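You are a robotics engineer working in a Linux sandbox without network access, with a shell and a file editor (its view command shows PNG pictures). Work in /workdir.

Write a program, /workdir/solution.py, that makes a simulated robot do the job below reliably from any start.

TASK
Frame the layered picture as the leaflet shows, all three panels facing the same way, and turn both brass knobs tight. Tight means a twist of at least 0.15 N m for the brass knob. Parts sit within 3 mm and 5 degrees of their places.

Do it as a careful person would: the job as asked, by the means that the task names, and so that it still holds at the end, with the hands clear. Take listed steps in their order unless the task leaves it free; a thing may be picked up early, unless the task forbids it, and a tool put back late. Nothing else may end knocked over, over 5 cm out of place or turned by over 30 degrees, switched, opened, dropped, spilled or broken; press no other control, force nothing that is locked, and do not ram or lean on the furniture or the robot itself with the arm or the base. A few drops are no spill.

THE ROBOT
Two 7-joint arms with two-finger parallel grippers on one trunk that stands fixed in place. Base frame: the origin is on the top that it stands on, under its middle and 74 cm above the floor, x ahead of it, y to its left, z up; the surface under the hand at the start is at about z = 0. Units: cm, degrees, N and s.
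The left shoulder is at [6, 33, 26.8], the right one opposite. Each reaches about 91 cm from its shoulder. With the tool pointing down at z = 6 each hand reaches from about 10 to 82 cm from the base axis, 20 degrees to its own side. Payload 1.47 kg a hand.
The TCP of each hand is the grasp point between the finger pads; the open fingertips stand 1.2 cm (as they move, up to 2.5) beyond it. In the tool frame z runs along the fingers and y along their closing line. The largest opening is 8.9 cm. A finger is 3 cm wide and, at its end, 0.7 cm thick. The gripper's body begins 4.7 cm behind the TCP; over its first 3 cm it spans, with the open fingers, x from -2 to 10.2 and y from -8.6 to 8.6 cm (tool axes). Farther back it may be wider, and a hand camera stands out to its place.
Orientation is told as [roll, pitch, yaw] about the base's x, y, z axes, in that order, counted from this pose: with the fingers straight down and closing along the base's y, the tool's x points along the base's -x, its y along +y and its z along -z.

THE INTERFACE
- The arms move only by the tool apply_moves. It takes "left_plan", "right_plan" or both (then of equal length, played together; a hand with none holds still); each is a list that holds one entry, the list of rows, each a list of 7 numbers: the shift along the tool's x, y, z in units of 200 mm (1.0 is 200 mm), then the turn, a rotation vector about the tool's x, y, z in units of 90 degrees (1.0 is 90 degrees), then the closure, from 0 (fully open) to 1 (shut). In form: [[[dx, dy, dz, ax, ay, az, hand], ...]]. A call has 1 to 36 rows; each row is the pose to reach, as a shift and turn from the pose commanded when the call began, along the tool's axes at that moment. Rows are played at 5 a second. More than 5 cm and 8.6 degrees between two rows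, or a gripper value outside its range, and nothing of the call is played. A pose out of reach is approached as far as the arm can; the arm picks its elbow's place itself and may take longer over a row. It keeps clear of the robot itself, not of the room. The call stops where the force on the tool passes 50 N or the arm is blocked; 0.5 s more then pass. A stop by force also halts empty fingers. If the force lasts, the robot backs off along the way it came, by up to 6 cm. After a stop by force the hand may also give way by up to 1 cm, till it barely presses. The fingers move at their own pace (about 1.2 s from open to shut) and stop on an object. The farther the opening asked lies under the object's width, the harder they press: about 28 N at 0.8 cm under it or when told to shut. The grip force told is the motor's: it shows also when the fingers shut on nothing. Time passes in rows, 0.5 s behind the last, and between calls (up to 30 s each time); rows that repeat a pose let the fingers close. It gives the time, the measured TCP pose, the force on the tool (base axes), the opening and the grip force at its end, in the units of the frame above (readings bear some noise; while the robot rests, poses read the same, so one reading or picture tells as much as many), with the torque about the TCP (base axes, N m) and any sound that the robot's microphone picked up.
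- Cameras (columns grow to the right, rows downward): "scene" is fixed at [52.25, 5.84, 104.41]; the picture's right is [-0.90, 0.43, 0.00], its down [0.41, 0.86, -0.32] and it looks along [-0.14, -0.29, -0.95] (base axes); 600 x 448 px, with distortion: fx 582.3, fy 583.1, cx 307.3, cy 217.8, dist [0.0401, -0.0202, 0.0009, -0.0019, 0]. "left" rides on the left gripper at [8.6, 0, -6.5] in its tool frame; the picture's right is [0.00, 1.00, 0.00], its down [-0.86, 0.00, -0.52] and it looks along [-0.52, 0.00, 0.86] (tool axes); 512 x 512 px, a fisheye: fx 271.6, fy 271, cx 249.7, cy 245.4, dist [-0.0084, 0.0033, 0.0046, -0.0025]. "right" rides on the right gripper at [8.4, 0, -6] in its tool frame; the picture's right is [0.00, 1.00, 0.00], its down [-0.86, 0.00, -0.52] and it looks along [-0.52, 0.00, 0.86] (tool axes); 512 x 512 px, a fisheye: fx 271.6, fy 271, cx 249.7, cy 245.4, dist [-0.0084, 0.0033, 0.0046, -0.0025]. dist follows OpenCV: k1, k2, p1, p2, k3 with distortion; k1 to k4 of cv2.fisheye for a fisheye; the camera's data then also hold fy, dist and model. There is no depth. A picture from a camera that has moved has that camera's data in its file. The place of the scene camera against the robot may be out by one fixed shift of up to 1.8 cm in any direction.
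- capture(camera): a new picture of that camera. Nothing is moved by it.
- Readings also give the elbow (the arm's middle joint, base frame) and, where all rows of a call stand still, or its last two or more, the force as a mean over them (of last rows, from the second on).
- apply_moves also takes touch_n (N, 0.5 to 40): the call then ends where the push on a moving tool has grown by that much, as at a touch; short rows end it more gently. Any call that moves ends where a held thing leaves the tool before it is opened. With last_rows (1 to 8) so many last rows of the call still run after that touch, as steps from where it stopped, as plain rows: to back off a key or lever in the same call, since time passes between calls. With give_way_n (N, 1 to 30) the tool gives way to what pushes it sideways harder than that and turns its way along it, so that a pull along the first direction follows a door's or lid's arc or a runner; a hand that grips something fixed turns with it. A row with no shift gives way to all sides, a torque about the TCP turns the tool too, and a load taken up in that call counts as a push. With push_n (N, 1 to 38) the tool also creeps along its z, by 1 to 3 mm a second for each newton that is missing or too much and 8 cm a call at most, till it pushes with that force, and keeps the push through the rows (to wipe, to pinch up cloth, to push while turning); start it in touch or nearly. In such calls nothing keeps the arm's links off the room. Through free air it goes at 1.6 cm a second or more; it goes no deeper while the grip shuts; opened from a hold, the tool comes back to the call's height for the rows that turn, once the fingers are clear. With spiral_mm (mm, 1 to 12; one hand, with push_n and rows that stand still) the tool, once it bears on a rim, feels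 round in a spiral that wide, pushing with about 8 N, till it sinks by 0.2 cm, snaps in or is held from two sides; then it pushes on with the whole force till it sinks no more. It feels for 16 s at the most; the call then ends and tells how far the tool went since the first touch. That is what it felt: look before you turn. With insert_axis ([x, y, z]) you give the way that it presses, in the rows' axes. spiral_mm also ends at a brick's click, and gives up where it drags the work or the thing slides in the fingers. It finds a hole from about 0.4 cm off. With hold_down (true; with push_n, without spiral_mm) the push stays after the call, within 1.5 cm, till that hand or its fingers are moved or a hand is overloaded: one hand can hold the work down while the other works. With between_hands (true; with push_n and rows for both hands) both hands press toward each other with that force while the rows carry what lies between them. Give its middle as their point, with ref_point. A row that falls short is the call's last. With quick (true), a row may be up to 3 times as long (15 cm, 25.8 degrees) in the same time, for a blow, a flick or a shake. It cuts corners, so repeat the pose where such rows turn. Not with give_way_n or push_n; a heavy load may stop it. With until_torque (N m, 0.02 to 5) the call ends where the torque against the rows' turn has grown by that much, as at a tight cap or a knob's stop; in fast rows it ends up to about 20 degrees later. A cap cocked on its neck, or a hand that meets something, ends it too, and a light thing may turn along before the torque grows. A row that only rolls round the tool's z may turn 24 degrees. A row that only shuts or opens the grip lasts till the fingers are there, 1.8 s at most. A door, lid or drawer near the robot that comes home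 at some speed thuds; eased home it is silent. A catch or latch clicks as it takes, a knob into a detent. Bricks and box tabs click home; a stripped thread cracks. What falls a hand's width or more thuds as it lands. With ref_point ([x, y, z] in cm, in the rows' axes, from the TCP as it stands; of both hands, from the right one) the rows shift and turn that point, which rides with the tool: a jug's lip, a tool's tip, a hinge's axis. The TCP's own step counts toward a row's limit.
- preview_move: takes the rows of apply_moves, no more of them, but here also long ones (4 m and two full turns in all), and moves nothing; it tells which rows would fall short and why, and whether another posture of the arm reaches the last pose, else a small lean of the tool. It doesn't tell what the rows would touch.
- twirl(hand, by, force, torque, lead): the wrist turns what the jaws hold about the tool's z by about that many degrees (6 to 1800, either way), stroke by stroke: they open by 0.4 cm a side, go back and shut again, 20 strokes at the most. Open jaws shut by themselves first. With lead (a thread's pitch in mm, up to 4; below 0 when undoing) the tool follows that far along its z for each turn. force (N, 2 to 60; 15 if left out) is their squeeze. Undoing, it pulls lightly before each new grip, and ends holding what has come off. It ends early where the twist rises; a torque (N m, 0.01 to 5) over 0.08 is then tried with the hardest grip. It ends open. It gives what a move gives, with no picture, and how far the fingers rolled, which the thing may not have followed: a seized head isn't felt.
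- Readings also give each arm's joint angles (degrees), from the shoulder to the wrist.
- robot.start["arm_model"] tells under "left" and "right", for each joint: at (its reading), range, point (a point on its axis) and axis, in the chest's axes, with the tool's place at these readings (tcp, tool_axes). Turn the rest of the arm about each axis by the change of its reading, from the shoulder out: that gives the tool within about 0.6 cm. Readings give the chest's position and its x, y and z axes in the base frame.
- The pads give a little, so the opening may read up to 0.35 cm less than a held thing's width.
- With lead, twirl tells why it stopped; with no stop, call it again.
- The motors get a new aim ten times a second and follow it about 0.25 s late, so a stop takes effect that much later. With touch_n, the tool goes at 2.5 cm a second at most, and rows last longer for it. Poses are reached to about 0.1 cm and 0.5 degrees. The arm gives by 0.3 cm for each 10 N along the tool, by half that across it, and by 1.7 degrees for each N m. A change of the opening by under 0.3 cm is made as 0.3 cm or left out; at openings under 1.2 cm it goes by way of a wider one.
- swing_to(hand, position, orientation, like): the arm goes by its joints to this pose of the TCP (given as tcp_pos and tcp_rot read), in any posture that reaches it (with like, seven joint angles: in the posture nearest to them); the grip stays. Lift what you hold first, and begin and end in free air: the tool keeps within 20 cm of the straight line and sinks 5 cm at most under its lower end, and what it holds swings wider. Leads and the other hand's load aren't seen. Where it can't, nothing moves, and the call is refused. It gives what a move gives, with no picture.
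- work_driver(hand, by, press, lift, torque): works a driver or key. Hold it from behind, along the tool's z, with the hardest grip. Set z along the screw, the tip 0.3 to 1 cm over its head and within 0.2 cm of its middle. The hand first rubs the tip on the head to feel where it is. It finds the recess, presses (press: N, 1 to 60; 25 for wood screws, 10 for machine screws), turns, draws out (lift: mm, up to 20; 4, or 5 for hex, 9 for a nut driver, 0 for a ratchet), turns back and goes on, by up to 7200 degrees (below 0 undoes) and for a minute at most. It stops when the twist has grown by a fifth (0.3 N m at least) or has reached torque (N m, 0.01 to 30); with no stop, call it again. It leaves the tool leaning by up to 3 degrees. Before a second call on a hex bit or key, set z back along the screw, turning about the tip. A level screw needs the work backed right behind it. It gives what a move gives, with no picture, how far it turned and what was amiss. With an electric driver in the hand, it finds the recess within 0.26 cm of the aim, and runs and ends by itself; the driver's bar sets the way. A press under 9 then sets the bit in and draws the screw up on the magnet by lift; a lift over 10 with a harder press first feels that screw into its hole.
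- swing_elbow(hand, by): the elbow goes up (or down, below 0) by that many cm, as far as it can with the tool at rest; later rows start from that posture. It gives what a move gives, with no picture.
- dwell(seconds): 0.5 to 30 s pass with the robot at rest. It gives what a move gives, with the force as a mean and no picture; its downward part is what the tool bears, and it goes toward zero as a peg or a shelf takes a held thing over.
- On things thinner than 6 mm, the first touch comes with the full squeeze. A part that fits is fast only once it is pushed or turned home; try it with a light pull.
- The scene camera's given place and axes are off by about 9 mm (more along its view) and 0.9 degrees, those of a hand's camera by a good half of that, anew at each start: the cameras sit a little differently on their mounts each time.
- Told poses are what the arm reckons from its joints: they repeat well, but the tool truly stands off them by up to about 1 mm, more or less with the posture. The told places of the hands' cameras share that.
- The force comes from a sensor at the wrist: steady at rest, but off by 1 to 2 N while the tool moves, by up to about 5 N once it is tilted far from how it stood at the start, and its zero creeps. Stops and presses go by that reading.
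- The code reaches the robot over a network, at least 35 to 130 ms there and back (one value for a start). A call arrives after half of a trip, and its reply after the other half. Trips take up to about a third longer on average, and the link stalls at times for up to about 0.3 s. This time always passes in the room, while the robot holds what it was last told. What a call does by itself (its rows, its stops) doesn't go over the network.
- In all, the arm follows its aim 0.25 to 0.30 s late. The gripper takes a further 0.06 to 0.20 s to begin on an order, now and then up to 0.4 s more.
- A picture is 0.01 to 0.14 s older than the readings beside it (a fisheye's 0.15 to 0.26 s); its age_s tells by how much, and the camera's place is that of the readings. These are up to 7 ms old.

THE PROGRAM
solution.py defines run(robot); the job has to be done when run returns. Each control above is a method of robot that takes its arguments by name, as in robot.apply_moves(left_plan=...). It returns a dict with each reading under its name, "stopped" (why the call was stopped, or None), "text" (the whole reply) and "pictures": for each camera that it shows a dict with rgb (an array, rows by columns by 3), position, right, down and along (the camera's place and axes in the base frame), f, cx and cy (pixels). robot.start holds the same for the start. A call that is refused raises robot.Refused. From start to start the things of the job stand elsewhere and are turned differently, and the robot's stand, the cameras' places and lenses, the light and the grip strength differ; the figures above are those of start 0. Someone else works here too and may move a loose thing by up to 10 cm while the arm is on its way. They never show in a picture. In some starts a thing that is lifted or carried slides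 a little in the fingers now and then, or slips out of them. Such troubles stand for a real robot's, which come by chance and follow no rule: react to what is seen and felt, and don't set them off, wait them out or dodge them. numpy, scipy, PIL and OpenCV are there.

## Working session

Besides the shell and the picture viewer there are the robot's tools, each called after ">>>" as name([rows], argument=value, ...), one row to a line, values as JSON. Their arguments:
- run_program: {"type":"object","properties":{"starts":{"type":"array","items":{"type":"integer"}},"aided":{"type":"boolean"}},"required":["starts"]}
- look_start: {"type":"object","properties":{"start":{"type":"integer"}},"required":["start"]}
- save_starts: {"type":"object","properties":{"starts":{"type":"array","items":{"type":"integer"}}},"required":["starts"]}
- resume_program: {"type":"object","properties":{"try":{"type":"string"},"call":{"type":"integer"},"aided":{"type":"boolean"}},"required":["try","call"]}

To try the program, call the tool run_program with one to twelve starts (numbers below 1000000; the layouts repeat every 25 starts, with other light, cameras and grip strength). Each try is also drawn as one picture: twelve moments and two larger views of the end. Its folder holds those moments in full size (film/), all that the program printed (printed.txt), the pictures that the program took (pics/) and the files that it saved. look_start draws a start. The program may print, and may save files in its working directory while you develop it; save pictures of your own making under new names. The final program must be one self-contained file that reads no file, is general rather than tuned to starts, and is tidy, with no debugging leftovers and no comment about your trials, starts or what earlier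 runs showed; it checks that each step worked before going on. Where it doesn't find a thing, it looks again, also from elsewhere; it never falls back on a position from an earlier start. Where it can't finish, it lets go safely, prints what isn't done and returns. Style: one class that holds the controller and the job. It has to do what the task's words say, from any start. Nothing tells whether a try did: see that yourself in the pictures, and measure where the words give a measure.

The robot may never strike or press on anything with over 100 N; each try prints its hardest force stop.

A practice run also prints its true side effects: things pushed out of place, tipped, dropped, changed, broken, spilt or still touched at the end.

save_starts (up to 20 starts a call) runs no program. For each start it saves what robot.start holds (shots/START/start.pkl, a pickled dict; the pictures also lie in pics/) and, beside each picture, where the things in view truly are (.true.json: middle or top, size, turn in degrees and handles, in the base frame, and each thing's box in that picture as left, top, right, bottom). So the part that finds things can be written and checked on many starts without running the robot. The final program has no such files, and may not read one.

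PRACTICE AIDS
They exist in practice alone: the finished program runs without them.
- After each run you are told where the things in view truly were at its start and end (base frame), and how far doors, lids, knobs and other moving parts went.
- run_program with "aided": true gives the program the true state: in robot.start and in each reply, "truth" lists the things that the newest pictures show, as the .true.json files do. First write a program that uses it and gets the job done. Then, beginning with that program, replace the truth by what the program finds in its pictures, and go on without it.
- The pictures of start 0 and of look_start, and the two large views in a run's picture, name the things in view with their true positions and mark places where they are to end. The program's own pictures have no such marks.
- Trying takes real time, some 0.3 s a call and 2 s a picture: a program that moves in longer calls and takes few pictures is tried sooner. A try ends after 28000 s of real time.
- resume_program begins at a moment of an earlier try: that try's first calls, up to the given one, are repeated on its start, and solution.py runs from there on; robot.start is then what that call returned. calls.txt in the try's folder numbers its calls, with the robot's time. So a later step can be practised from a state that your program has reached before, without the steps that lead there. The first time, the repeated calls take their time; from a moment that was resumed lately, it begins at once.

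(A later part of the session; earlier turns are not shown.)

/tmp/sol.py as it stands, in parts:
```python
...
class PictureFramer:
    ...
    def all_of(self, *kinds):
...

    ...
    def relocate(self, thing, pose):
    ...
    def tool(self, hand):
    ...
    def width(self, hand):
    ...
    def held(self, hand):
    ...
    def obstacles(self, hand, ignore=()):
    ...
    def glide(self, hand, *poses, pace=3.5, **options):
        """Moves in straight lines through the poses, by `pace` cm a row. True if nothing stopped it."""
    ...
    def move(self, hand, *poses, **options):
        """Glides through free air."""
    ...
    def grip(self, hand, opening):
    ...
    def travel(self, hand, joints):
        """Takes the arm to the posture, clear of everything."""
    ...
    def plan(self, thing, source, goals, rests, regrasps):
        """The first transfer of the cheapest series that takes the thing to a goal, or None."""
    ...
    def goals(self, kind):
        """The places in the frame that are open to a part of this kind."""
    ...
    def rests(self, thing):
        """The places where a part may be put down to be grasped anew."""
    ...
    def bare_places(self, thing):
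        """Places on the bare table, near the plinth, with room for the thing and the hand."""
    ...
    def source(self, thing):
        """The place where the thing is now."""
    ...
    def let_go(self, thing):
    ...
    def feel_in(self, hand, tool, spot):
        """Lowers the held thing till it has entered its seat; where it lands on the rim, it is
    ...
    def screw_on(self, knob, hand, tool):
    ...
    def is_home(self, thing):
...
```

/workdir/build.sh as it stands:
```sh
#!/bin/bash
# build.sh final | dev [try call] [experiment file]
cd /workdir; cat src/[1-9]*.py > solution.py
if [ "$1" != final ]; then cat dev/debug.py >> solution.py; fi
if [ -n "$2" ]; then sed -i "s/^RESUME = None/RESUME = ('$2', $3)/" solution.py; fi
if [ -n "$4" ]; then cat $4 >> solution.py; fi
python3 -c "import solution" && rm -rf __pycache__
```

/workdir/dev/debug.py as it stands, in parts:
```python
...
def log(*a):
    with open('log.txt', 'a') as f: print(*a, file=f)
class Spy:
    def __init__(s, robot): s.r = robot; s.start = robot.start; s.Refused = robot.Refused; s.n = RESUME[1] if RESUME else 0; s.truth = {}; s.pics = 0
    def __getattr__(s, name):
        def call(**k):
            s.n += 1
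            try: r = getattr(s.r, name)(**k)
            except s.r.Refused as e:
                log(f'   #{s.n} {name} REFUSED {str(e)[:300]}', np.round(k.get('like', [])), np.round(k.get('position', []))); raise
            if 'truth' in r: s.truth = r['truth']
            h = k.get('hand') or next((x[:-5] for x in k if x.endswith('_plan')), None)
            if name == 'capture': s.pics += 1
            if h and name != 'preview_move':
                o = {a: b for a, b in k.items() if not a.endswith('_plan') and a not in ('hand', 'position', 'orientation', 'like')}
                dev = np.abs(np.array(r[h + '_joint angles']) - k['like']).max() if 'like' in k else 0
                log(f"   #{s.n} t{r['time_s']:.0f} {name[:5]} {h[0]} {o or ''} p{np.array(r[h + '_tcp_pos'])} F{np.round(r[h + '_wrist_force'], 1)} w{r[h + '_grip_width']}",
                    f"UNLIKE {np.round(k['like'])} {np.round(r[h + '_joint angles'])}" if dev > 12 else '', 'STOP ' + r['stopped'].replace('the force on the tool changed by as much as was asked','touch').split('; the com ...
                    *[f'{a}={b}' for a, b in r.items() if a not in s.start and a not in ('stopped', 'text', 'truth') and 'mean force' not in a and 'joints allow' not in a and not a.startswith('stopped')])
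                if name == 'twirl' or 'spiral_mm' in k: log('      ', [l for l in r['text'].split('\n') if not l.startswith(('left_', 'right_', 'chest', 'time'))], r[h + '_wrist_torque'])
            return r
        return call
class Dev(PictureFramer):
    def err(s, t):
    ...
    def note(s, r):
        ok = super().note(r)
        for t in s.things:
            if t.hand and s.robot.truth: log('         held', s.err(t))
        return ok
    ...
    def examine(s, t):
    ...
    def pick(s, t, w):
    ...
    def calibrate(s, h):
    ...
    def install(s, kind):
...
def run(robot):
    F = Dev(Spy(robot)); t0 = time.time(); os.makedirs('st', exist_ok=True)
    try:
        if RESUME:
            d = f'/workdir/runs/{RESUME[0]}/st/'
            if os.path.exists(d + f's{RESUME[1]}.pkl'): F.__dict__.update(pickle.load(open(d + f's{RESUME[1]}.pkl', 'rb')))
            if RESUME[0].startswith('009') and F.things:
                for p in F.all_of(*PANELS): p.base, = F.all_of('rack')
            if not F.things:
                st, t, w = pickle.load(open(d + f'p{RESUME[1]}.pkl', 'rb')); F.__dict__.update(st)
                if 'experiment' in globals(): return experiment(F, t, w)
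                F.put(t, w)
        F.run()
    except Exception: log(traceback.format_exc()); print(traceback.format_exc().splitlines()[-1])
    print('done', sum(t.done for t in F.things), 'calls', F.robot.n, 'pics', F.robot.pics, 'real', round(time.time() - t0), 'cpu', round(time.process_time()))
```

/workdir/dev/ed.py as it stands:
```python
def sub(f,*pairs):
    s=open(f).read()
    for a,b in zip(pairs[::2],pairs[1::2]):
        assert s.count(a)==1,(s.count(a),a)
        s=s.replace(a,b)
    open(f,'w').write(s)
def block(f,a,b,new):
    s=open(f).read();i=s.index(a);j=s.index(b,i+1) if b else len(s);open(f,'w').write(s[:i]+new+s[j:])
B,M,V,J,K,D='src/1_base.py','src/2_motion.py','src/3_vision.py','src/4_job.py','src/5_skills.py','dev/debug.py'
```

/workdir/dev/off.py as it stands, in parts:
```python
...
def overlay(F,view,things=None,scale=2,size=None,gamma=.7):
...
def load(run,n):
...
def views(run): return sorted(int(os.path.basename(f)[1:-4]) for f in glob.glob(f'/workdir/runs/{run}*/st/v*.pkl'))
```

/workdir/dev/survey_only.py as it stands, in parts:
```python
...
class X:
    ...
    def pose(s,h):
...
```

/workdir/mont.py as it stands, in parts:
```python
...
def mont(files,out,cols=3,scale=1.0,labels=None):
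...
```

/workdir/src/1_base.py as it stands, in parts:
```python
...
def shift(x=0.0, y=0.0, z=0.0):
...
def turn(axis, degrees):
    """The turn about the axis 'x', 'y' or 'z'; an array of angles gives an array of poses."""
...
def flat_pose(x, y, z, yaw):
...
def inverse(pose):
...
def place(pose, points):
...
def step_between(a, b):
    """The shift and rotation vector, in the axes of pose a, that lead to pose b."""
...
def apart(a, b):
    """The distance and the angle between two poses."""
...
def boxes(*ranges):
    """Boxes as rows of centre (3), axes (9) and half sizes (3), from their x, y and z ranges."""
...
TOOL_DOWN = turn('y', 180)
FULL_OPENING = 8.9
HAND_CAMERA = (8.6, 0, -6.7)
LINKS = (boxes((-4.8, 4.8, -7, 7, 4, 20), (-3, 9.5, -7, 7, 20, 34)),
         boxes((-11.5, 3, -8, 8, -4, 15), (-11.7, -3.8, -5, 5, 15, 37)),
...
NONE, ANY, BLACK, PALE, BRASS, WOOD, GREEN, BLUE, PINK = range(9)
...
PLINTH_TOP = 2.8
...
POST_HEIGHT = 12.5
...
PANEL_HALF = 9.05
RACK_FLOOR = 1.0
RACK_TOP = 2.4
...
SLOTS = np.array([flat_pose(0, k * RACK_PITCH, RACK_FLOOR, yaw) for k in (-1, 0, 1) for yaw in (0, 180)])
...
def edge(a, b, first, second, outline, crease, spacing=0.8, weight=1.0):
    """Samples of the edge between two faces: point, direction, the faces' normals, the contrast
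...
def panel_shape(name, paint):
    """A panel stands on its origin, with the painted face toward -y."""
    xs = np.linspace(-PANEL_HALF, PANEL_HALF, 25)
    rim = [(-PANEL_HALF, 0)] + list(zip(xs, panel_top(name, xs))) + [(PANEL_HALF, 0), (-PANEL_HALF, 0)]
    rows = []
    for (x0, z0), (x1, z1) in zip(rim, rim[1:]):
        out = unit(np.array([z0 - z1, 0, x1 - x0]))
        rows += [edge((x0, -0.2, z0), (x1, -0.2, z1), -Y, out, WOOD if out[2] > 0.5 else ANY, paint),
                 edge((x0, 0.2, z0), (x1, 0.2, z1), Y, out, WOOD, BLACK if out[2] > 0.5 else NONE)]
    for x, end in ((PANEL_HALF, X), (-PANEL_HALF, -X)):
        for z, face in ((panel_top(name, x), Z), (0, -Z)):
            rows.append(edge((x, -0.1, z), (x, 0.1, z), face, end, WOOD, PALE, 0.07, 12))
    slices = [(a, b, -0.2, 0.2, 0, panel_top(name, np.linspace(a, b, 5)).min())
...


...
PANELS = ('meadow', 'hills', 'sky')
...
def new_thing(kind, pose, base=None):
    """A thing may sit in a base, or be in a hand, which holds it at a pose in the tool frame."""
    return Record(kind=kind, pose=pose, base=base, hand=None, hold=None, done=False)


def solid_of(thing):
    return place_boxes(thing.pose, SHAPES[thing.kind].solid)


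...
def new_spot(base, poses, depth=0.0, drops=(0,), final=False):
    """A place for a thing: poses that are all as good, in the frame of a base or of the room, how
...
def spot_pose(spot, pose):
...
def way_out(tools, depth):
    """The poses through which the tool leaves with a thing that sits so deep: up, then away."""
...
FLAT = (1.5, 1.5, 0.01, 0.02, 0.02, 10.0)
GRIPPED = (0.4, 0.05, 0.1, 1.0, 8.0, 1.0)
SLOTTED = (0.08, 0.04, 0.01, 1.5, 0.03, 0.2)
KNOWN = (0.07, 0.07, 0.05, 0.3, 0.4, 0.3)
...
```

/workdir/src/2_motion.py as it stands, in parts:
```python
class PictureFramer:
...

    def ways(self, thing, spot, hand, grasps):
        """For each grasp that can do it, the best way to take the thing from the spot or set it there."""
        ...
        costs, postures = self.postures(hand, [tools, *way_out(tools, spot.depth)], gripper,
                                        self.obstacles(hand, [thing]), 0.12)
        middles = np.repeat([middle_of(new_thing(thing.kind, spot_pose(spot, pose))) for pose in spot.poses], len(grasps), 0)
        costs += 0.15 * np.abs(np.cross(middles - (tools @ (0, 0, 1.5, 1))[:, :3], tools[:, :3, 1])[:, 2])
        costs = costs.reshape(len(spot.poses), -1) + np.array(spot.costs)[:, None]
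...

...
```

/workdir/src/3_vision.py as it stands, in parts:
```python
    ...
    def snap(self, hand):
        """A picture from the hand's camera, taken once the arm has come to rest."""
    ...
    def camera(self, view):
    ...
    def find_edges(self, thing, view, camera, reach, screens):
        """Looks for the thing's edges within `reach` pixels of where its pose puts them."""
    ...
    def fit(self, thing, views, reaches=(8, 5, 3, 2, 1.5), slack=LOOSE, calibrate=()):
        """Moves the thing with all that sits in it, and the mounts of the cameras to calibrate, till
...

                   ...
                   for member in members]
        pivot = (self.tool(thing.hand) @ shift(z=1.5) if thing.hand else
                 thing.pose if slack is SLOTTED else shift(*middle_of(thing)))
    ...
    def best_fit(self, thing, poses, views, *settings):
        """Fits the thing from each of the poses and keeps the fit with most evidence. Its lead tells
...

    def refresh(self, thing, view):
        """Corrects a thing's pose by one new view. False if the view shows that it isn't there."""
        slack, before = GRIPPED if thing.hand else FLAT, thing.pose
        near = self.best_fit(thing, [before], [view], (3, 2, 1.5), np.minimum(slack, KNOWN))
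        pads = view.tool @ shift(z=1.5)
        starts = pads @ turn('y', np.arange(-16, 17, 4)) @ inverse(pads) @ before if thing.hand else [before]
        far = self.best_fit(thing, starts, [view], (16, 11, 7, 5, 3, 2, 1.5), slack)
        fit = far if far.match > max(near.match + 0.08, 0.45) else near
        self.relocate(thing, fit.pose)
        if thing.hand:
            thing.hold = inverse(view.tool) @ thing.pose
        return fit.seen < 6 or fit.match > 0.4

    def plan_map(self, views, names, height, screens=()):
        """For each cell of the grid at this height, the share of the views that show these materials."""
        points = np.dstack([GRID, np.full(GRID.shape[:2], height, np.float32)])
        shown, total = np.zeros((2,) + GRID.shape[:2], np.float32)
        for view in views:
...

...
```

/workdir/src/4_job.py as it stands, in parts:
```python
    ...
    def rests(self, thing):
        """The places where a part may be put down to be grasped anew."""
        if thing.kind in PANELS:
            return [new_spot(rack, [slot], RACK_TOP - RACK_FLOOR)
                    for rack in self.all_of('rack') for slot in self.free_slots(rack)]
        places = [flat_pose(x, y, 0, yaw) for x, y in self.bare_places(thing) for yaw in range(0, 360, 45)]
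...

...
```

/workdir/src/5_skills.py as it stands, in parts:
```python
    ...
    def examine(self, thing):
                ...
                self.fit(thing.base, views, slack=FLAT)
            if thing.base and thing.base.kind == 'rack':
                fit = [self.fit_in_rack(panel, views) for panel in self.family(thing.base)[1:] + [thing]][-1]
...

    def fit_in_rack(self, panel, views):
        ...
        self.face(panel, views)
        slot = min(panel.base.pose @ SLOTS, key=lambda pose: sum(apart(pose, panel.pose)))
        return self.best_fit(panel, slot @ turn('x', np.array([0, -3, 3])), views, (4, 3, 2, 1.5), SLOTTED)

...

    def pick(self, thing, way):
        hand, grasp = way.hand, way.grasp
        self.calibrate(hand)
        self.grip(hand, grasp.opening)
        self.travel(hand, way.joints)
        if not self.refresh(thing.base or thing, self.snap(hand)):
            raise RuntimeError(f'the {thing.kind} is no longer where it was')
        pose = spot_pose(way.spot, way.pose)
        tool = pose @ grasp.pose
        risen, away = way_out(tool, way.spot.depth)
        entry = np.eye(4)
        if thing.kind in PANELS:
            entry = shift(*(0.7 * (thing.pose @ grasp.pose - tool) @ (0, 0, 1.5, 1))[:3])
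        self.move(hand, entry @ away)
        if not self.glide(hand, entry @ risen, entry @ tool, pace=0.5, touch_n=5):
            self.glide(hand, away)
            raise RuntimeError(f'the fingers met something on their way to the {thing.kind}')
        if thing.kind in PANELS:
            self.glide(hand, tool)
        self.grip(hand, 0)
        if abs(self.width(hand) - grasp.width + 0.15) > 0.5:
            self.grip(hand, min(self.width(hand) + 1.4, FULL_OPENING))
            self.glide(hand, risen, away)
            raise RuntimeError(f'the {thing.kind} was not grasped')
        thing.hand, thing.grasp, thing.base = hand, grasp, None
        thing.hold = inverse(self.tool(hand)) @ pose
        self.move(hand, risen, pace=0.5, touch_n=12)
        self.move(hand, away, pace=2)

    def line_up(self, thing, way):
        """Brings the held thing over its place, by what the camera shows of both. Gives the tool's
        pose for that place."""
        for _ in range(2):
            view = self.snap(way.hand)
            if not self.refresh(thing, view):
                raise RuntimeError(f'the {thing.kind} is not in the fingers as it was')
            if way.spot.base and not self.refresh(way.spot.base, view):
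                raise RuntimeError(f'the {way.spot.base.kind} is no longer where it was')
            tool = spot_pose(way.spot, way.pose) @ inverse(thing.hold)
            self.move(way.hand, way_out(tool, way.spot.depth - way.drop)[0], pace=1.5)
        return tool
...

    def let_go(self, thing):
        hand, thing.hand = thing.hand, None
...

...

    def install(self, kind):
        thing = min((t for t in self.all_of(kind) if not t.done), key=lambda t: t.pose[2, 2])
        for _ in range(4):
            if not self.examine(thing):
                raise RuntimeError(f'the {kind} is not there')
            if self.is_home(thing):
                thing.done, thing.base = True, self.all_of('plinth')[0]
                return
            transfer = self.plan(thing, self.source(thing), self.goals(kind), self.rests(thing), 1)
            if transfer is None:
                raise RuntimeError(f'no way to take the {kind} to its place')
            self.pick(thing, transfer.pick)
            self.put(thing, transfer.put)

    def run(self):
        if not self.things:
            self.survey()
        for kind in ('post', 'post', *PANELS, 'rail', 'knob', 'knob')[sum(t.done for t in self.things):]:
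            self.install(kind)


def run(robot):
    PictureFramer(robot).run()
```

```bash
cd /workdir && python3 - <<'E'
exec(open('/workdir/dev/ed.py').read())
sub(B,"edge((x0, 0.2, z0), (x1, 0.2, z1), Y, out, WOOD, BLACK if out[2] > 0.5 else NONE)]","edge((x0, 0.2, z0), (x1, 0.2, z1), Y, out, *((WOOD, BLACK) if out[2] > 0.5 else (BRASS, NONE)))]",
"face, end, WOOD, PALE, 0.07, 12))","face, end, BRASS, PALE, 0.07, 20))")
E
cat > t3.py <<'E'
exec(open('dev/off.py').read())
ims=[]
for run,n in [('013',167),('014',167),('014',170)]+[('012',n) for n in views('012')[3:]]:
    F,v=load(run,n)
    if not F.held('right'): continue
    t,=F.held('right');b=v.tool@inverse(t.grasp.pose);pivot=v.tool@shift(z=1.5);t0=time.time();out=[]
    for a in range(-16,17,4):
      for x in (0,.6,-.6):
        t.pose=pivot@shift(x)@turn('y',a)@inverse(pivot)@b
        f=F.fit(t,[v],(10,6,4,3,2,1.5),GRIPPED)
        out.append((round(f.evidence,1),round(f.match,2),a,x,step_between(pivot,t.pose@inverse(b)@pivot),place(t.pose,(0,0,2.7)),f.pose))
    out.sort(key=lambda o:-o[0]);print(run,n,time.time()-t0)
    for o in out[:6]: print(*o[:-1])
    t.pose=out[0][-1];ims.append(overlay(F,v,[t],3.5)[300:1200,720:1020])
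    if n==167:
        e=F.find_edges(t,v,F.camera(v),2,boxes());print(np.c_[place(inverse(t.pose),e.points),e.offset,e.strength][-20:].T)
mont(ims,'v/a.png',5,1,['']*5)
E
python3 t3.py
```

```text
013 167 0.3967301845550537
20.2 0.72 8 0 [-0.24  0.07 -0.04  0.2   7.72  0.32] [ 40.   -26.11  22.52]
20.2 0.71 8 -0.6 [-0.24  0.07 -0.03  0.19  7.76  0.33] [ 40.   -26.11  22.5 ]
20.2 0.72 12 0 [-0.24  0.07 -0.04  0.19  7.72  0.32] [ 40.   -26.11  22.52]
20.1 0.71 4 -0.6 [-0.25  0.07 -0.01  0.18  7.82  0.34] [ 39.99 -26.1   22.48]
12.9 0.56 0 0 [-0.17  0.06 -0.07  0.14  4.86  0.38] [ 39.98 -26.1   22.63]
12.7 0.56 4 0 [-0.17  0.06 -0.08  0.14  4.85  0.39] [ 39.98 -26.1   22.64]
[[ 9.05  9.05  8.66  7.87  7.08  6.3   5.51  4.72  3.93  3.15  2.36  1.57  0.79 -0.    9.05  9.05  9.05  9.05  9.05  9.05]
 [ 0.2   0.2  -0.2  -0.2  -0.2  -0.2  -0.2  -0.2  -0.2  -0.2  -0.2  -0.2  -0.2  -0.2  -0.07 -0.    0.07 -0.07 -0.    0.07]
 [ 1.16  0.39  0.    0.    0.    0.   -0.   -0.    0.    0.   -0.    0.    0.   -0.    5.4   5.4   5.4   0.    0.    0.  ]
 [-0.32 -0.07 -0.33 -0.22 -0.18 -0.28 -0.15  0.01 -1.01  0.56  0.31  0.32  0.34  0.07  0.09  0.07 -0.15  0.05  0.03  0.02]
 [ 0.78  0.83  0.98  0.98  0.98  0.97  0.97  0.96  0.96  0.99  0.98  0.99  0.98  0.99  0.95  0.95  0.94  0.83  0.83  0.83]]
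014 167 0.39695000648498535
20.3 0.72 12 0 [-0.22  0.07 -0.05  0.14  7.06  0.35] [ 40.03 -26.14  22.52]
20.2 0.71 8 0 [-0.22  0.07 -0.04  0.14  7.08  0.35] [ 40.02 -26.14  22.51]
20.2 0.71 8 -0.6 [-0.23  0.07 -0.04  0.14  7.09  0.35] [ 40.02 -26.14  22.51]
19.9 0.71 4 -0.6 [-0.23  0.07 -0.01  0.14  7.16  0.36] [ 40.02 -26.14  22.48]
13.0 0.56 0 -0.6 [-0.17  0.06 -0.03  0.06  4.72  0.43] [ 40.   -26.13  22.57]
12.0 0.54 0 0 [-0.13  0.06 -0.07  0.07  3.6   0.42] [ 40.01 -26.13  22.64]
[[ 9.05  9.05  8.66  7.87  7.08  6.3   5.51  4.72  3.93  3.15  2.36  1.57  0.79 -0.    9.05  9.05  9.05  9.05  9.05  9.05]
 [ 0.2   0.2  -0.2  -0.2  -0.2  -0.2  -0.2  -0.2  -0.2  -0.2  -0.2  -0.2  -0.2  -0.2  -0.07 -0.    0.07 -0.07  0.    0.07]
 [ 1.16  0.39 -0.   -0.    0.   -0.   -0.    0.   -0.   -0.    0.    0.    0.   -0.    5.4   5.4   5.4  -0.   -0.    0.  ]
 [-0.35 -0.17 -0.31 -0.2  -0.09 -0.46 -0.3   0.33 -0.87  0.1   0.28  0.37  0.32  0.01  0.   -0.    0.01  0.06  0.05  0.02]
 [ 0.76  0.86  0.98  0.98  0.97  0.97  0.97  0.96  0.83  0.99  0.98  0.99  0.98  0.99  0.94  0.94  0.94  0.82  0.82  0.82]]
014 170 0.35668396949768066
19.2 0.69 8 0 [-0.22  0.08 -0.07  0.12  7.02  0.3 ] [ 39.09 -26.16  19.41]
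19.0 0.69 8 -0.6 [-0.22  0.08 -0.07  0.13  7.    0.31] [ 39.09 -26.16  19.41]
16.2 0.64 4 -0.6 [-0.32  0.08 -0.05  0.13  6.21  0.33] [ 38.97 -26.17  19.46]
13.1 0.58 12 -0.6 [-0.25  0.08 -0.04  0.2   8.03  0.36] [ 39.08 -26.15  19.34]
12.9 0.58 12 0 [-0.24  0.08 -0.05  0.19  7.88  0.35] [ 39.08 -26.15  19.36]
11.3 0.53 4 0 [-0.14  0.07 -0.09  0.05  4.05  0.41] [ 39.1  -26.14  19.52]
012 172 0.2261509895324707
11.6 0.59 16 0 [-0.37  0.06  0.04  0.12 10.74  0.64] [ 40.03 -26.12  22.64]
11.3 0.55 -8 0 [-0.28  0.06  0.01  0.14  1.86  0.33] [ 39.78 -26.17  22.64]
11.3 0.56 4 -0.6 [-0.39  0.06 -0.01  0.27  3.99  0.4 ] [ 39.75 -26.17  22.64]
11.1 0.56 0 -0.6 [-0.39  0.06  0.02  0.25  3.75  0.39] [ 39.74 -26.17  22.61]
10.8 0.55 0 0 [-0.3   0.06  0.02  0.24  3.32  0.4 ] [ 39.82 -26.16  22.63]
10.7 0.55 -4 0 [-0.29  0.06  0.02  0.2   2.74  0.38] [ 39.8  -26.16  22.63]
012 175 0.3438081741333008
8.6 0.51 -4 0 [-0.36  0.06  0.01 -0.01  1.12  0.23] [ 39.58 -26.03  18.62]
8.6 0.51 0 0 [-0.37  0.06  0.01 -0.05  1.57  0.26] [ 39.59 -26.02  18.63]
8.5 0.51 -4 -0.6 [-0.37  0.06  0.02 -0.08  1.38  0.25] [ 39.58 -26.03  18.61]
8.4 0.5 0 -0.6 [-0.37  0.06 -0.   -0.07  1.9   0.27] [ 39.59 -26.03  18.64]
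8.4 0.5 4 -0.6 [-0.38  0.06 -0.04 -0.04  2.42  0.29] [ 39.6  -26.02  18.67]
8.3 0.5 -8 0 [-0.36  0.06  0.02 -0.02  0.49  0.22] [ 39.56 -26.03  18.62]
```

View /workdir/v/a.png

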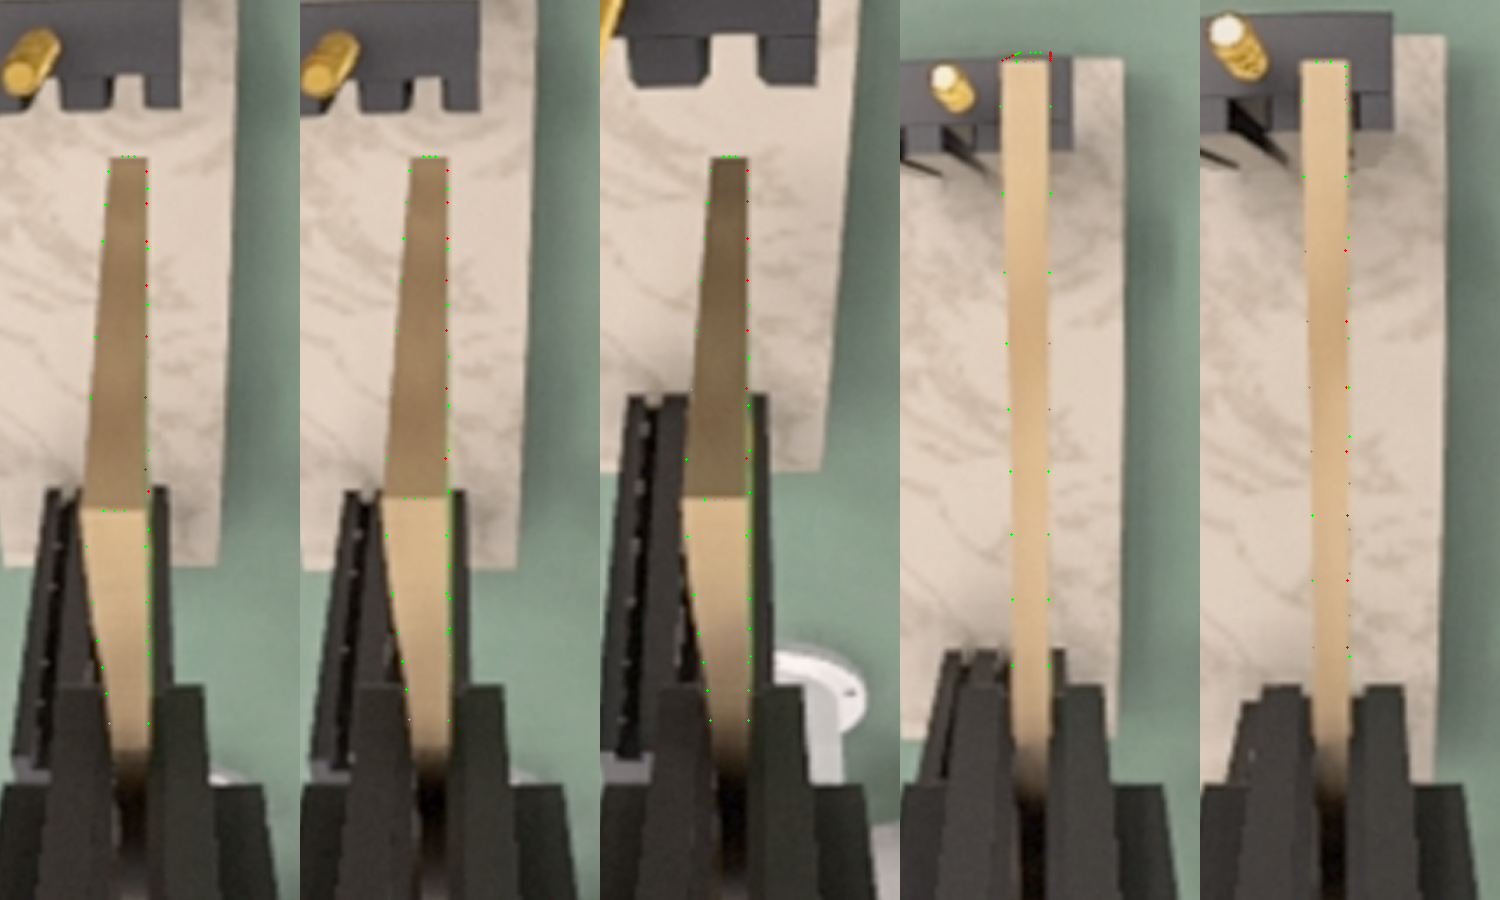

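```bash
cd /workdir && python3 - <<'E'
exec(open('/workdir/dev/ed.py').read())
block(V,"    def refresh(self, thing, view):","    def plan_map(",'''    def refresh(self, thing, view):
        """Corrects the pose of a thing, which may have been moved or have slid, by one new view."""
        slack, before, pads = GRIPPED if thing.hand else FLAT, thing.pose, view.tool @ shift(z=PAD_MIDDLE)
        near = self.best_fit(thing, [before], [view], (3, 2, 1.5), np.minimum(slack, KNOWN))
        if thing.hand:
            far = self.best_fit(thing, [pads @ shift(x) @ turn('y', angle) @ inverse(pads) @ before
                                        for x in (0, -0.6, 0.6) for angle in range(-16, 17, 4)],
                                [view], (10, 6, 4, 3, 2, 1.5), EDGE_ON if thing.kind in PANELS else slack)
        else:
            far = self.best_fit(thing, [before], [view], (16, 11, 7, 5, 3, 2, 1.5), slack)
        fit = far if far.match > max(near.match + 0.06, 0.45) else near
        self.relocate(thing, fit.pose)
        if thing.hand:
            thing.hold = inverse(view.tool) @ thing.pose
        return fit.seen < 6 or fit.match > 0.4

''')
sub(V,"self.tool(thing.hand) @ shift(z=1.5)","self.tool(thing.hand) @ shift(z=PAD_MIDDLE)")
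sub(M,"(0, 0, 1.5, 1)","(0, 0, PAD_MIDDLE, 1)","def ways(self, thing, spot, hand, grasps):","def ways(self, thing, spot, hand, grasps, margin=0.12):","self.obstacles(hand, [thing]), 0.12)","self.obstacles(hand, [thing]), margin)")
sub(B,"GRIPPED = (0.4, 0.05, 0.1, 1.0, 8.0, 1.0)","GRIPPED = (0.8, 0.05, 0.8, 1.0, 8.0, 1.0)\nEDGE_ON = (0.5, 0.05, 0.05, 1.0, 8.0, 1.0)","FULL_OPENING = 8.9\n","FULL_OPENING = 8.9\nPAD_MIDDLE = 1.5\n")
sub(J,'''        if thing.kind in PANELS:
            spot = new_spot(thing, turn('x', np.array([0, -3, 3, -6, 6, -8, 8])), RACK_TOP - RACK_FLOOR)
''','''        if in_rack(thing):
            slot = inverse(thing.base.pose) @ slot_of(thing)
            spot = new_spot(thing.base, slot @ turn('x', np.array([0, -3, 3, -6, 6, -8, 8])), RACK_TOP - RACK_FLOOR)
''')
sub(B,"def solid_of(thing):",'''def in_rack(thing):
    return thing.base is not None and thing.base.kind == 'rack'


def slot_of(panel):
    """The pose that a panel in the rack has if it stands upright."""
    return min(panel.base.pose @ SLOTS, key=lambda pose: sum(apart(pose, panel.pose)))


def solid_of(thing):''')
sub(K,"if thing.base and thing.base.kind == 'rack':","if in_rack(thing):",
"""        slot = min(panel.base.pose @ SLOTS, key=lambda pose: sum(apart(pose, panel.pose)))
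        return self.best_fit(panel, slot @""","        return self.best_fit(panel, slot_of(panel) @")
block(K,"    def pick(self, thing, way):","    def let_go(",'''    def pick(self, thing, way):
        hand, grasp = way.hand, way.grasp
        self.calibrate(hand)
        self.grip(hand, grasp.opening)
        self.travel(hand, way.joints)
        if not self.refresh(thing.base or thing, self.snap(hand)):
            raise RuntimeError(f'the {thing.kind} is no longer where it was')
        pose = spot_pose(way.spot, way.pose)
        entry = pose @ grasp.pose
        away = way_out(entry, way.spot.depth)[1]
        if in_rack(thing):
            # The hand leans to pass a taller neighbour, and rights itself before it grips.
            entry = shift(*(0.7 * (thing.pose @ grasp.pose - entry) @ (0, 0, PAD_MIDDLE, 1))[:3]) @ entry
            pose = slot_of(thing) @ turn('x', np.clip(step_between(slot_of(thing), pose)[3], -2, 2))
        near, far = way_out(entry, way.spot.depth)
        self.move(hand, far)
        if not self.glide(hand, near, entry, pose @ grasp.pose, pace=0.5, touch_n=5):
            self.glide(hand, far)
            raise RuntimeError(f'the fingers met something on their way to the {thing.kind}')
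        self.grip(hand, 0)
        if abs(self.width(hand) - grasp.width + 0.1) > 0.3:
            self.grip(hand, min(self.width(hand) + 1.4, FULL_OPENING))
            self.glide(hand, near, far)
            raise RuntimeError(f'the {thing.kind} was not grasped')
        thing.hand, thing.grasp, thing.base = hand, grasp, None
        thing.hold = inverse(self.tool(hand)) @ pose
        self.move(hand, way_out(self.tool(hand), way.spot.depth)[0], pace=0.4, touch_n=12)
        self.move(hand, away, pace=2)

    def way_for_held(self, thing, spots):
        """The best way to one of the spots for a thing as it now sits in the fingers, or None."""
        grasp = Record(**{**vars(thing.grasp), 'pose': inverse(thing.hold)})
        ways = [way for spot in spots for way in self.ways(thing, spot, thing.hand, [grasp], -0.05)]
        return min(ways, key=lambda way: way.cost, default=None)

    def line_up(self, thing, way):
        """Brings the held thing over its place, by what the camera shows of both. Gives the tool's
        pose for that place."""
        self.travel(way.hand, way.joints)
        for _ in range(2):
            view = self.snap(way.hand)
            seen = self.refresh(thing, view)
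            distance, angle = apart(way.grasp.pose, inverse(thing.hold))
            if thing.kind in PANELS and (not seen or angle > 1.6):
                self.level_out(thing)
                seen = False
            if not seen or distance > 0.6 or angle > 4:
                raise RuntimeError(f'the {thing.kind} has slid in the fingers')
            if way.spot.base and not self.refresh(way.spot.base, view):
                raise RuntimeError(f'the {way.spot.base.kind} is no longer where it was')
            tool = spot_pose(way.spot, way.pose) @ inverse(thing.hold)
            self.move(way.hand, way_out(tool, way.spot.depth - way.drop)[0], pace=1.5)
        return tool

    def level_out(self, panel):
        """Presses a held panel's lower edge on a level surface, which turns it straight in the fingers
        and shows how deep it sits in them."""
        hand, plinth = panel.hand, self.all_of('plinth')[0]
        ledges = [flat_pose(0, y, PLINTH_TOP, yaw) for y in (-3.4, 3.4) for yaw in (0, 180)]
        bare = [flat_pose(x, y, 0, yaw) for x, y in self.bare_places(panel) for yaw in range(0, 360, 45)]
        way = (self.way_for_held(panel, [new_spot(plinth, ledges, POST_HEIGHT)])
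               or self.way_for_held(panel, [new_spot(None, [pose], 4) for pose in bare]))
        if way is None:
            raise RuntimeError(f'there is no room to set the {panel.kind} straight')
        self.travel(hand, way.joints)
        pose = spot_pose(way.spot, way.pose)
        self.glide(hand, shift(z=3) @ pose @ way.grasp.pose, pace=0.5, touch_n=6)
        if not self.glide(hand, shift(z=-1.5) @ pose @ way.grasp.pose, pace=0.15, touch_n=6):
            panel.hold = inverse(self.tool(hand)) @ pose
        self.move(hand, way_out(self.tool(hand), way.spot.depth)[1], pace=2)

    def put(self, thing, way):
        hand, spot = way.hand, way.spot
        tool = self.line_up(thing, way)
        if thing.kind == 'knob' and spot.final:
            return self.screw_on(thing, hand, tool)
        if thing.kind in PANELS and spot.final:
            tool = self.thread_in(thing, tool, spot.depth - way.drop)
        elif spot.depth:
            tool = self.feel_in(hand, tool, spot)
        if self.glide(hand, shift(z=0.5) @ tool, pace=0.4, touch_n=5):
            self.glide(hand, shift(z=-0.3) @ tool, pace=0.12, touch_n=4)
        if spot.depth and self.tool(hand)[2, 3] > tool[2, 3] + 0.4:
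            self.move(hand, *way_out(tool, spot.depth - way.drop), pace=1)
            raise RuntimeError(f'the {thing.kind} stuck on its way in')
        self.let_go(thing)
        thing.pose, thing.base = shift(z=-way.drop) @ thing.pose, spot.base
        self.move(hand, *way_out(self.tool(hand), spot.depth - way.drop))

    def thread_in(self, panel, tool, depth):
        """Enters a panel into its grooves corner first: the lower corner goes in with room to spare
        and nudges its post outward, which makes room for the other. Gives the tool's pose for the
        panel's place."""
        hand, side = panel.hand, np.sign(place(inverse(panel.hold), HAND_CAMERA)[0])
        near, far = ((0, 0), (0, 0), (0, 1), (0, -1), (1, 1), (-1, -1))[panel.misses % 6]
        pose = tool @ panel.hold @ flat_pose(0, 0.08 * (near + far), 0, 0.5 * side * (near - far))
        corner = shift(z=depth) @ pose @ shift(side * PANEL_HALF)
        path = [corner @ shift(side * x, 0, z) @ turn('y', side * tilt) @ shift(-side * PANEL_HALF) @ inverse(panel.hold)
                for x, z, tilt in ((-0.25, 0.4, 5), (-0.25, -0.8, 5), (0.25, -0.8, 4.5), (0.25, -0.8, 0), (0, -1, 0))]
        self.move(hand, path[0], pace=1)
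        if not self.glide(hand, *path[1:], pace=0.12, touch_n=2.5):
            panel.misses += 1
            self.move(hand, shift(z=3) @ self.tool(hand), pace=0.5)
            raise RuntimeError(f'the {panel.kind} missed its grooves')
        return pose @ inverse(panel.hold)

''')
sub(B,"hold=None, done=False)","hold=None, misses=0, done=False)")
block(K,"    def install(self, kind):","    def run(self)",'''    def install(self, kind):
        thing = min((t for t in self.all_of(kind) if not t.done), key=lambda t: t.pose[2, 2])
        for _ in range(6):
            try:
                if thing.hand:
                    way = self.way_for_held(thing, self.goals(kind) * thing.grasp.exact) or self.way_for_held(
                        thing, self.rests(thing))
                    if way is None:
                        raise ValueError('no way')
                    self.put(thing, way)
                if not self.examine(thing):
                    raise ValueError(f'the {kind} is not there')
                if self.is_home(thing):
                    thing.done, thing.base = True, self.all_of('plinth')[0]
                    return
                transfer = self.plan(thing, self.source(thing), self.goals(kind), self.rests(thing), 1)
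                if transfer is None:
                    raise ValueError(f'no way to take the {kind} to its place')
                self.pick(thing, transfer.pick)
                self.put(thing, transfer.put)
            except RuntimeError as trouble:
                print(trouble)
        raise ValueError('too many attempts')

''')
sub(D,"if t.hand and s.robot.truth: log('         held', s.err(t))","if t.hand and s.robot.truth and 'pictures' not in r or t.hand and s.robot.truth and not r['pictures']: log('         held', s.err(t))",
"                for p in F.all_of(*PANELS): p.base, = F.all_of('rack')\n","                for p in F.all_of(*PANELS): p.base, = F.all_of('rack')\n                for p in F.things: p.misses = 0\n",
"class Spy:","import builtins\ndef print(*a, file=None):\n    builtins.print(*a, file=file)\n    if file is None: log('!!', *a)\nclass Spy:")
sub(K,"self.goals(kind) * thing.grasp.exact","self.goals(kind) if thing.grasp.exact else []")
E
cat > lg.sh <<'E'
#!/bin/bash
# lg.sh run [all]: short log
for d in /workdir/runs/$1*; do echo "== $(basename $d)"; if [ "$2" = all ]; then cat $d/log.txt; else grep -vE "swing . +p|apply . +p|^ +held" $d/log.txt; fi | grep -v '^  File\|^     *[~^]' | sed -E 's/ +/ /g; s/\[ /[/g; s/ \]/]/g; s/stopped in row/row/; s/ \((right|left) hand\)//' | cut -c1-230; done
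E
chmod +x lg.sh; ./build.sh dev 009_start7 144
```

```text
(no output)
```

>>> resume_program(try="009_start7", call=144, aided=true)

```text
start 7: the program ran to its end; ended at 585 s after 222 calls; force stops 0; side effects: none; picture: runs/015_start7/film.png
truly, at the start (base frame, cm): picture plinth middle [39.8, -24.7, 1.4], turned 10.0 degrees; frame post middle [16.6, 16.2, 1.8], turned 82.0 degrees; frame post middle [8.9, -9.0, 8.3], turned 165.0 degrees; frame rail middle [32.7, 4.9, 1.6], turned 122.0 degrees; meadow panel middle [63.3, -43.2, 3.7], turned 104.0 degrees; hills panel middle [68.4, -42.0, 5.4], turned 104.0 degrees; sky panel middle [58.3, -44.5, 7.2], turned 104.0 degrees; brass knob middle [24.3, -1.5, 2.0], turned 76.0 degrees; brass knob middle [25.6, 5.4, 2.0], turned 27.0 degrees; leaflet middle [35.6, -57.6, 13.3], turned 135.0 degrees; moulding board middle [22.9, 5.4, 1.3], turned 122.0 degrees
truly, at the end (base frame, cm): picture plinth middle [39.8, -24.6, 1.4], turned 11.0 degrees; frame post middle [49.1, -22.9, 9.6], turned 10.0 degrees; frame post middle [30.4, -26.3, 9.6], turned -169.0 degrees; frame rail middle [39.8, -24.5, 16.1], turned -169.0 degrees; meadow panel middle [40.1, -26.0, 5.5], turned 10.0 degrees; hills panel middle [39.7, -24.6, 7.2], turned 10.0 degrees; sky panel middle [39.5, -23.2, 9.0], turned 11.0 degrees; brass knob middle [21.2, 4.4, 2.0], turned 75.0 degrees; brass knob middle [44.8, -16.1, 1.2], turned -71.0 degrees; panel rack middle [63.3, -43.2, 1.2], turned 104.0 degrees; leaflet middle [35.6, -57.6, 13.3], turned 135.0 degrees
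the hills has slid in the fingers
no free way was found for the right arm
the hills has slid in the fingers
the hills has slid in the fingers
the knob slipped out of the fingers
ValueError: the knob is not there
done 6 calls 366 pics 37 real 658 cpu 34
```

```bash
cd /workdir; ./lg.sh 015
```

```text
== 015_start7
#144 INSTALL meadow t206
 #151 examine meadow True m0.68 lead0.1 [63.32 -43.26 3.47] err[0.02 -0.06 -0.23] tilt 0.3/0
 #151 pick meadow right cost2.8 lean13 [-10. 31. 8. 92. -18. 64. -98.] grasp [2.5 -0. 5.85] [-0.17 0. -0.98]
 #157 refresh rack True m0.63 seen279 [0.08 0.02 -0.03 0. 0. -0.14] err[0.03 -0. -0.01] tilt 0.0/0
 #159 t228 apply r {'touch_n': 5} p[62.93 -40.81 6.78] F[0.3 0.1 0.1] w1.27 
 #161 t231 apply r {'touch_n': 12} p[62.93 -40.75 8.91] F[0.3 -0.1 0.] w0.41 
 #162 put meadow final=True cost2.1 lean10 [37. -13. -24. 123. -4. 79. 5.]
 #166 refresh meadow True m0.72 seen57 [-0.08 0.01 0.03 0.24 0.11 -0.31] err[-0.12 -0.05 -0.26] tilt 0.1/0
 #166 refresh plinth True m0.82 seen91 [0.01 0.1 -0. 0.01 0. 0.15] err[-0.09 -0.01 0.01] tilt 0.0/0
 #169 refresh meadow True m0.67 seen57 [-0. -0. 0.01 -0.04 0.04 0.] err[-0.15 -0.13 -0.24] tilt 0.1/0
 #169 refresh plinth True m0.82 seen99 [-0. -0.02 -0. 0.01 0. -0.06] err[-0.09 -0.04 0.01] tilt 0.0/0
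 #172 t250 apply r {'touch_n': 2.5} p[42.45 -25.47 20.22] F[0.2 -0.1 0.3] w0.41 
 #173 t257 apply r {'touch_n': 5} p[42.42 -25.53 9.] F[-0.3 -0.1 0.5] w0.41 
 #174 t259 apply r {'touch_n': 4} p[42.42 -25.54 8.61] F[-0.2 -0.2 1.1] w0.41 STOP row 6: touch
 #182 examine meadow True m0.79 lead0.0 [40.07 -25.98 5.39] err[-0.03 0.02 -0.11] tilt 0.1/0
#182 INSTALL hills t270
 #188 examine hills True m0.68 lead1.5 [68.27 -42.06 5.14] err[-0.13 -0.06 -0.26] tilt 0.2/0
 #188 pick hills right cost1.0 lean10 [-10. 43. -7. 67. 14. 75. 57.] grasp [-3.25 0. 8.32] [0.17 0. -0.98]
 #191 refresh rack True m0.60 seen228 [0.03 -0.03 0.03 0.01 -0. 0.08] err[-0.1 0.01 0.03] tilt 0.0/0
 #193 t290 apply r {'touch_n': 5} p[69.04 -45.12 9.25] F[0.4 -0.3 0.5] w1.27 
 #195 t294 apply r {'touch_n': 12} p[69.03 -45.08 11.39] F[0.5 0.3 0.2] w0.41 
 #196 put hills final=True cost2.3 lean10 [-19. -47. 26. 145. 21. 70. 164.]
 #199 refresh hills True m0.69 seen46 [-1.6 -0.01 -0.48 -0.41 9.12 -0.57] err[-0.92 -0.14 -0.88] tilt 9.0/0
 #202 t312 apply r {'touch_n': 6} p[43.25 -27.35 14.13] F[0.4 -0.3 0.5] w0.41 
 #203 t316 apply r {'touch_n': 6} p[43.27 -27.35 11.77] F[0.1 -0.7 0.9] w0.41 STOP row 20: touch
!! the hills has slid in the fingers
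 #204 put hills final=True cost3.2 lean19 [74. -27. -39. 125. 152. -61. 35.]
 #207 swing_to REFUSED it found no way there; nothing moved [74. -27. -39. 125. 152. -61. 35.] [37. -25. 29.]
 #208 swing_to REFUSED it found no way there; nothing moved [53. -21. -24. 119. 114. -20. 26.] [58. -23. 46.]
 #213 refresh hills True m0.60 seen49 [-1.89 -0.06 -0.47 -0.43 12.13 -0.36] err[-1.53 -0.29 -1.51] tilt 12.2/2
!! no free way was found for the right arm
 #213 put hills final=True cost4.8 lean31 [-29. -35. 23. 134. -151. -51. -29.]
 #221 refresh hills True m0.56 seen48 [1.42 0.06 0.69 0.59 -7.04 0.01] err[-0.19 -0.03 -1.1] tilt 7.1/14
 #222 swing_to REFUSED it found no way there; nothing moved [-16. -17. 18. 119. -76. 24. -16.] [63. -32. 50.]
 #224 swing_to REFUSED it found no way there; nothing moved [-16. -17. 18. 119. -76. 24. -16.] [63. -32. 50.]
 #228 t359 apply r {'touch_n': 6} p[43.62 -27.26 14.57] F[0.3 -0.4 -0.1] w0.41 
 #229 t364 apply r {'touch_n': 6} p[43.68 -27.27 11.76] F[-0.3 -0.5 1.5] w0.41 STOP row 22: touch
!! the hills has slid in the fingers
 #230 put hills final=True cost3.4 lean24 [54. -27. -23. 129. 158. -55. 29.]
 #233 swing_to REFUSED it found no way there; nothing moved [54. -27. -23. 129. 158. -55. 29.] [36. -25. 29.]
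 #234 swing_to REFUSED it found no way there; nothing moved [38. -20. -13. 121. 119. -14. 21.] [58. -23. 45.]
 #239 refresh hills True m0.58 seen50 [1.13 0.07 0.53 0.1 -5.29 0.68] err[0.29 0.11 -0.75] tilt 5.3/7
 #240 swing_to REFUSED it found no way there; nothing moved [24. -15. -5. 114. 79. 23. 13.] [60. -11. 53.]
 #242 swing_to REFUSED it found no way there; nothing moved [24. -15. -5. 114. 79. 23. 13.] [60. -11. 53.]
 #247 t392 apply r {'touch_n': 6} p[43.95 -27.15 14.6] F[0. -0.2 0.2] w0.41 
 #248 t398 apply r {'touch_n': 6} p[44.06 -27.14 11.33] F[-0.4 -0.1 1.6] w0.41 STOP row 25: touch
!! the hills has slid in the fingers
 #249 put hills final=True cost3.6 lean19 [60. -24. -30. 126. 159. -59. 29.]
 #252 swing_to REFUSED it found no way there; nothing moved [60. -24. -30. 126. 159. -59. 29.] [36. -25. 29.]
 #253 swing_to REFUSED it found no way there; nothing moved [45. -19. -20. 120. 119. -19. 21.] [58. -25. 44.]
 #258 refresh hills True m0.55 seen50 [-0.11 0.01 -0. -0. -0.85 0.24] err[0.09 0.21 -0.49] tilt 1.0/2
 #258 refresh plinth True m0.74 seen127 [-0.02 0.06 -0. -0.01 0. -0.06] err[-0.14 0.08 0.04] tilt 0.0/0
 #261 refresh hills True m0.63 seen50 [-0.12 -0.02 -0.01 -0.04 0.51 -0.17] err[-0.01 0.17 -0.61] tilt 0.6/1
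 #261 refresh plinth True m0.71 seen134 [0.02 -0. -0.01 -0. 0. 0.09] err[-0.13 0.09 0.03] tilt 0.0/0
 #264 t423 apply r {'touch_n': 2.5} p[36.22 -25.27 22.88] F[0.3 0.5 0.5] w0.41 
 #265 t429 apply r {'touch_n': 5} p[36.15 -25.24 11.85] F[0. 0.2 0.3] w0.41 
 #266 t431 apply r {'touch_n': 4} p[36.16 -25.22 11.28] F[1. 0.2 1.3] w0.41 STOP row 7: touch
 #275 examine hills True m0.79 lead0.0 [39.47 -24.63 7.12] err[-0.23 -0.03 -0.08] tilt 0.5/0
#275 INSTALL sky t444
 #281 examine sky True m0.59 lead38.8 [57.85 -44.45 7.22] err[-0.15 0.05 0.02] tilt 3.1/3
 #281 pick sky right cost0.3 lean10 [-4. 11. -5. 111. -10. 55. -106.] grasp [1. -0. 12.14] [-0.17 0. -0.98]
 #284 refresh rack True m0.65 seen163 [-0.06 -0.04 0. -0. -0.01 0.04] err[0. -0.01 0.03] tilt 0.0/0
 #286 t467 apply r {'touch_n': 5} p[57.95 -43.43 13.08] F[0.2 0.3 0.7] w1.27 
 #288 t471 apply r {'touch_n': 12} p[57.92 -43.42 15.27] F[0.4 0.1 -0.4] w0.41 
 #289 put sky final=True cost0.6 lean10 [43. -16. -23. 115. -5. 90. 11.]
 #293 refresh sky True m0.65 seen69 [-0.01 -0.02 -0.01 0.28 -0.14 -0.25] err[-0.04 -0.03 0.07] tilt 0.5/1
 #293 refresh plinth True m0.62 seen173 [-0.03 -0.01 -0. -0. -0. 0.06] err[-0.16 0.07 0.04] tilt 0.0/0
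 #296 refresh sky True m0.63 seen69 [-0.03 -0. 0. -0.01 0.11 0.03] err[-0.13 -0.01 0.06] tilt 0.3/0
 #296 refresh plinth True m0.60 seen175 [0.01 0.02 -0. -0.01 0. -0.1] err[-0.15 0.09 0.04] tilt 0.0/0
 #299 t491 apply r {'touch_n': 2.5} p[40.49 -22.88 26.45] F[0.2 0. -0.3] w0.41 
 #300 t497 apply r {'touch_n': 5} p[40.4 -22.93 15.5] F[0.3 -0.3 0.1] w0.41 
 #301 t499 apply r {'touch_n': 4} p[40.45 -22.89 14.98] F[0.3 -1.2 0.5] w0.41 STOP row 6: touch
 #309 examine sky True m0.73 lead0.0 [39.44 -23.22 8.99] err[-0.06 -0.02 -0.01] tilt 0.1/0
#309 INSTALL rail t508
 #315 examine rail True m0.94 lead0.0 [32.7 4.9 1.65] err[-0. -0. 0.05] tilt 0.3/0
 #315 pick rail right cost0.7 lean0 [58. 9. -3. 129. 1. 42. 113.] grasp [-0. 0. 1.83] [0. 0. -1.]
 #319 refresh rail True m0.88 seen83 [0.04 0.09 0. -0. 0. 0.01] err[-0.1 -0.02 0.05] tilt 0.3/0
 #321 t528 apply r {'touch_n': 5} p[32.63 4.9 3.41] F[0. 0. 0.8] w6.01 
 #323 t530 apply r {'touch_n': 12} p[32.65 4.9 4.11] F[0. 0.2 -0.7] w4.61 
 #324 put rail final=True cost0.2 lean0 [3. -25. 9. 137. 4. 68. -0.]
 #328 refresh rail True m0.82 seen74 [-0.05 0. -0.52 0.22 -0.08 -0.41] err[-0.13 -0.08 0.07] tilt 0.2/0
 #328 refresh plinth True m0.00 seen0 [0. -0. 0. -0. 0. 0.] err[-0.09 0.02 0.02] tilt 0.0/0
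 #331 refresh rail True m0.86 seen74 [-0. 0. 0. 0. -0.01 0.] err[-0.11 -0.08 -0.01] tilt 0.3/0
 #331 refresh plinth True m0.00 seen0 [0. -0. 0. -0. 0. 0.] err[-0.09 0.02 0.02] tilt 0.0/0
 #334 t545 apply r {'touch_n': 3} p[39.67 -24.53 20.27] F[0.1 0.2 0.] w4.61 
 #335 t546 apply r {'touch_n': 5} p[39.63 -24.49 18.94] F[0. -0.1 -0.7] w4.61 
 #336 t549 apply r {'touch_n': 4} p[39.67 -24.48 18.45] F[0.3 0.2 0.] w4.61 STOP row 7: touch
 #344 examine rail True m0.71 lead0.0 [39.76 -24.54 16.1] err[-0.04 -0.04 0.] tilt 0.8/0
#344 INSTALL knob t556
 #350 examine knob True m0.64 lead0.0 [25.64 5.39 2.14] err[0.04 -0.01 0.14] tilt 0.0/0
 #350 pick knob right cost0.4 lean0 [61. 4. 2. 135. -0. 41. -32.] grasp [-0. 0. 1.65] [0. 0. -1.]
 #354 refresh knob True m0.65 seen15 [-0.04 0.06 0. 0. 0. -0.] err[-0.03 -0.03 0.14] tilt 0.0/0
 #356 t573 apply r {'touch_n': 5} p[25.61 5.36 3.85] F[0.6 0.4 0.6] w3.92 
 #358 t576 apply r {'touch_n': 12} p[25.58 5.33 4.58] F[0.3 0.2 0.] w2.48 
 #359 put knob final=True cost0.8 lean0 [-5. -6. 17. 119. 2. 67. -89.]
!! the knob slipped out of the fingers
 #366 examine knob False m0.11 lead0.8 [48.25 -19.61 22.31] err[3.45 -3.51 21.11] tilt 89.7/90
Traceback (most recent call last):
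ValueError: the knob is not there

!! ValueError: the knob is not there
!! done 6 calls 366 pics 37 real 658 cpu 34
```

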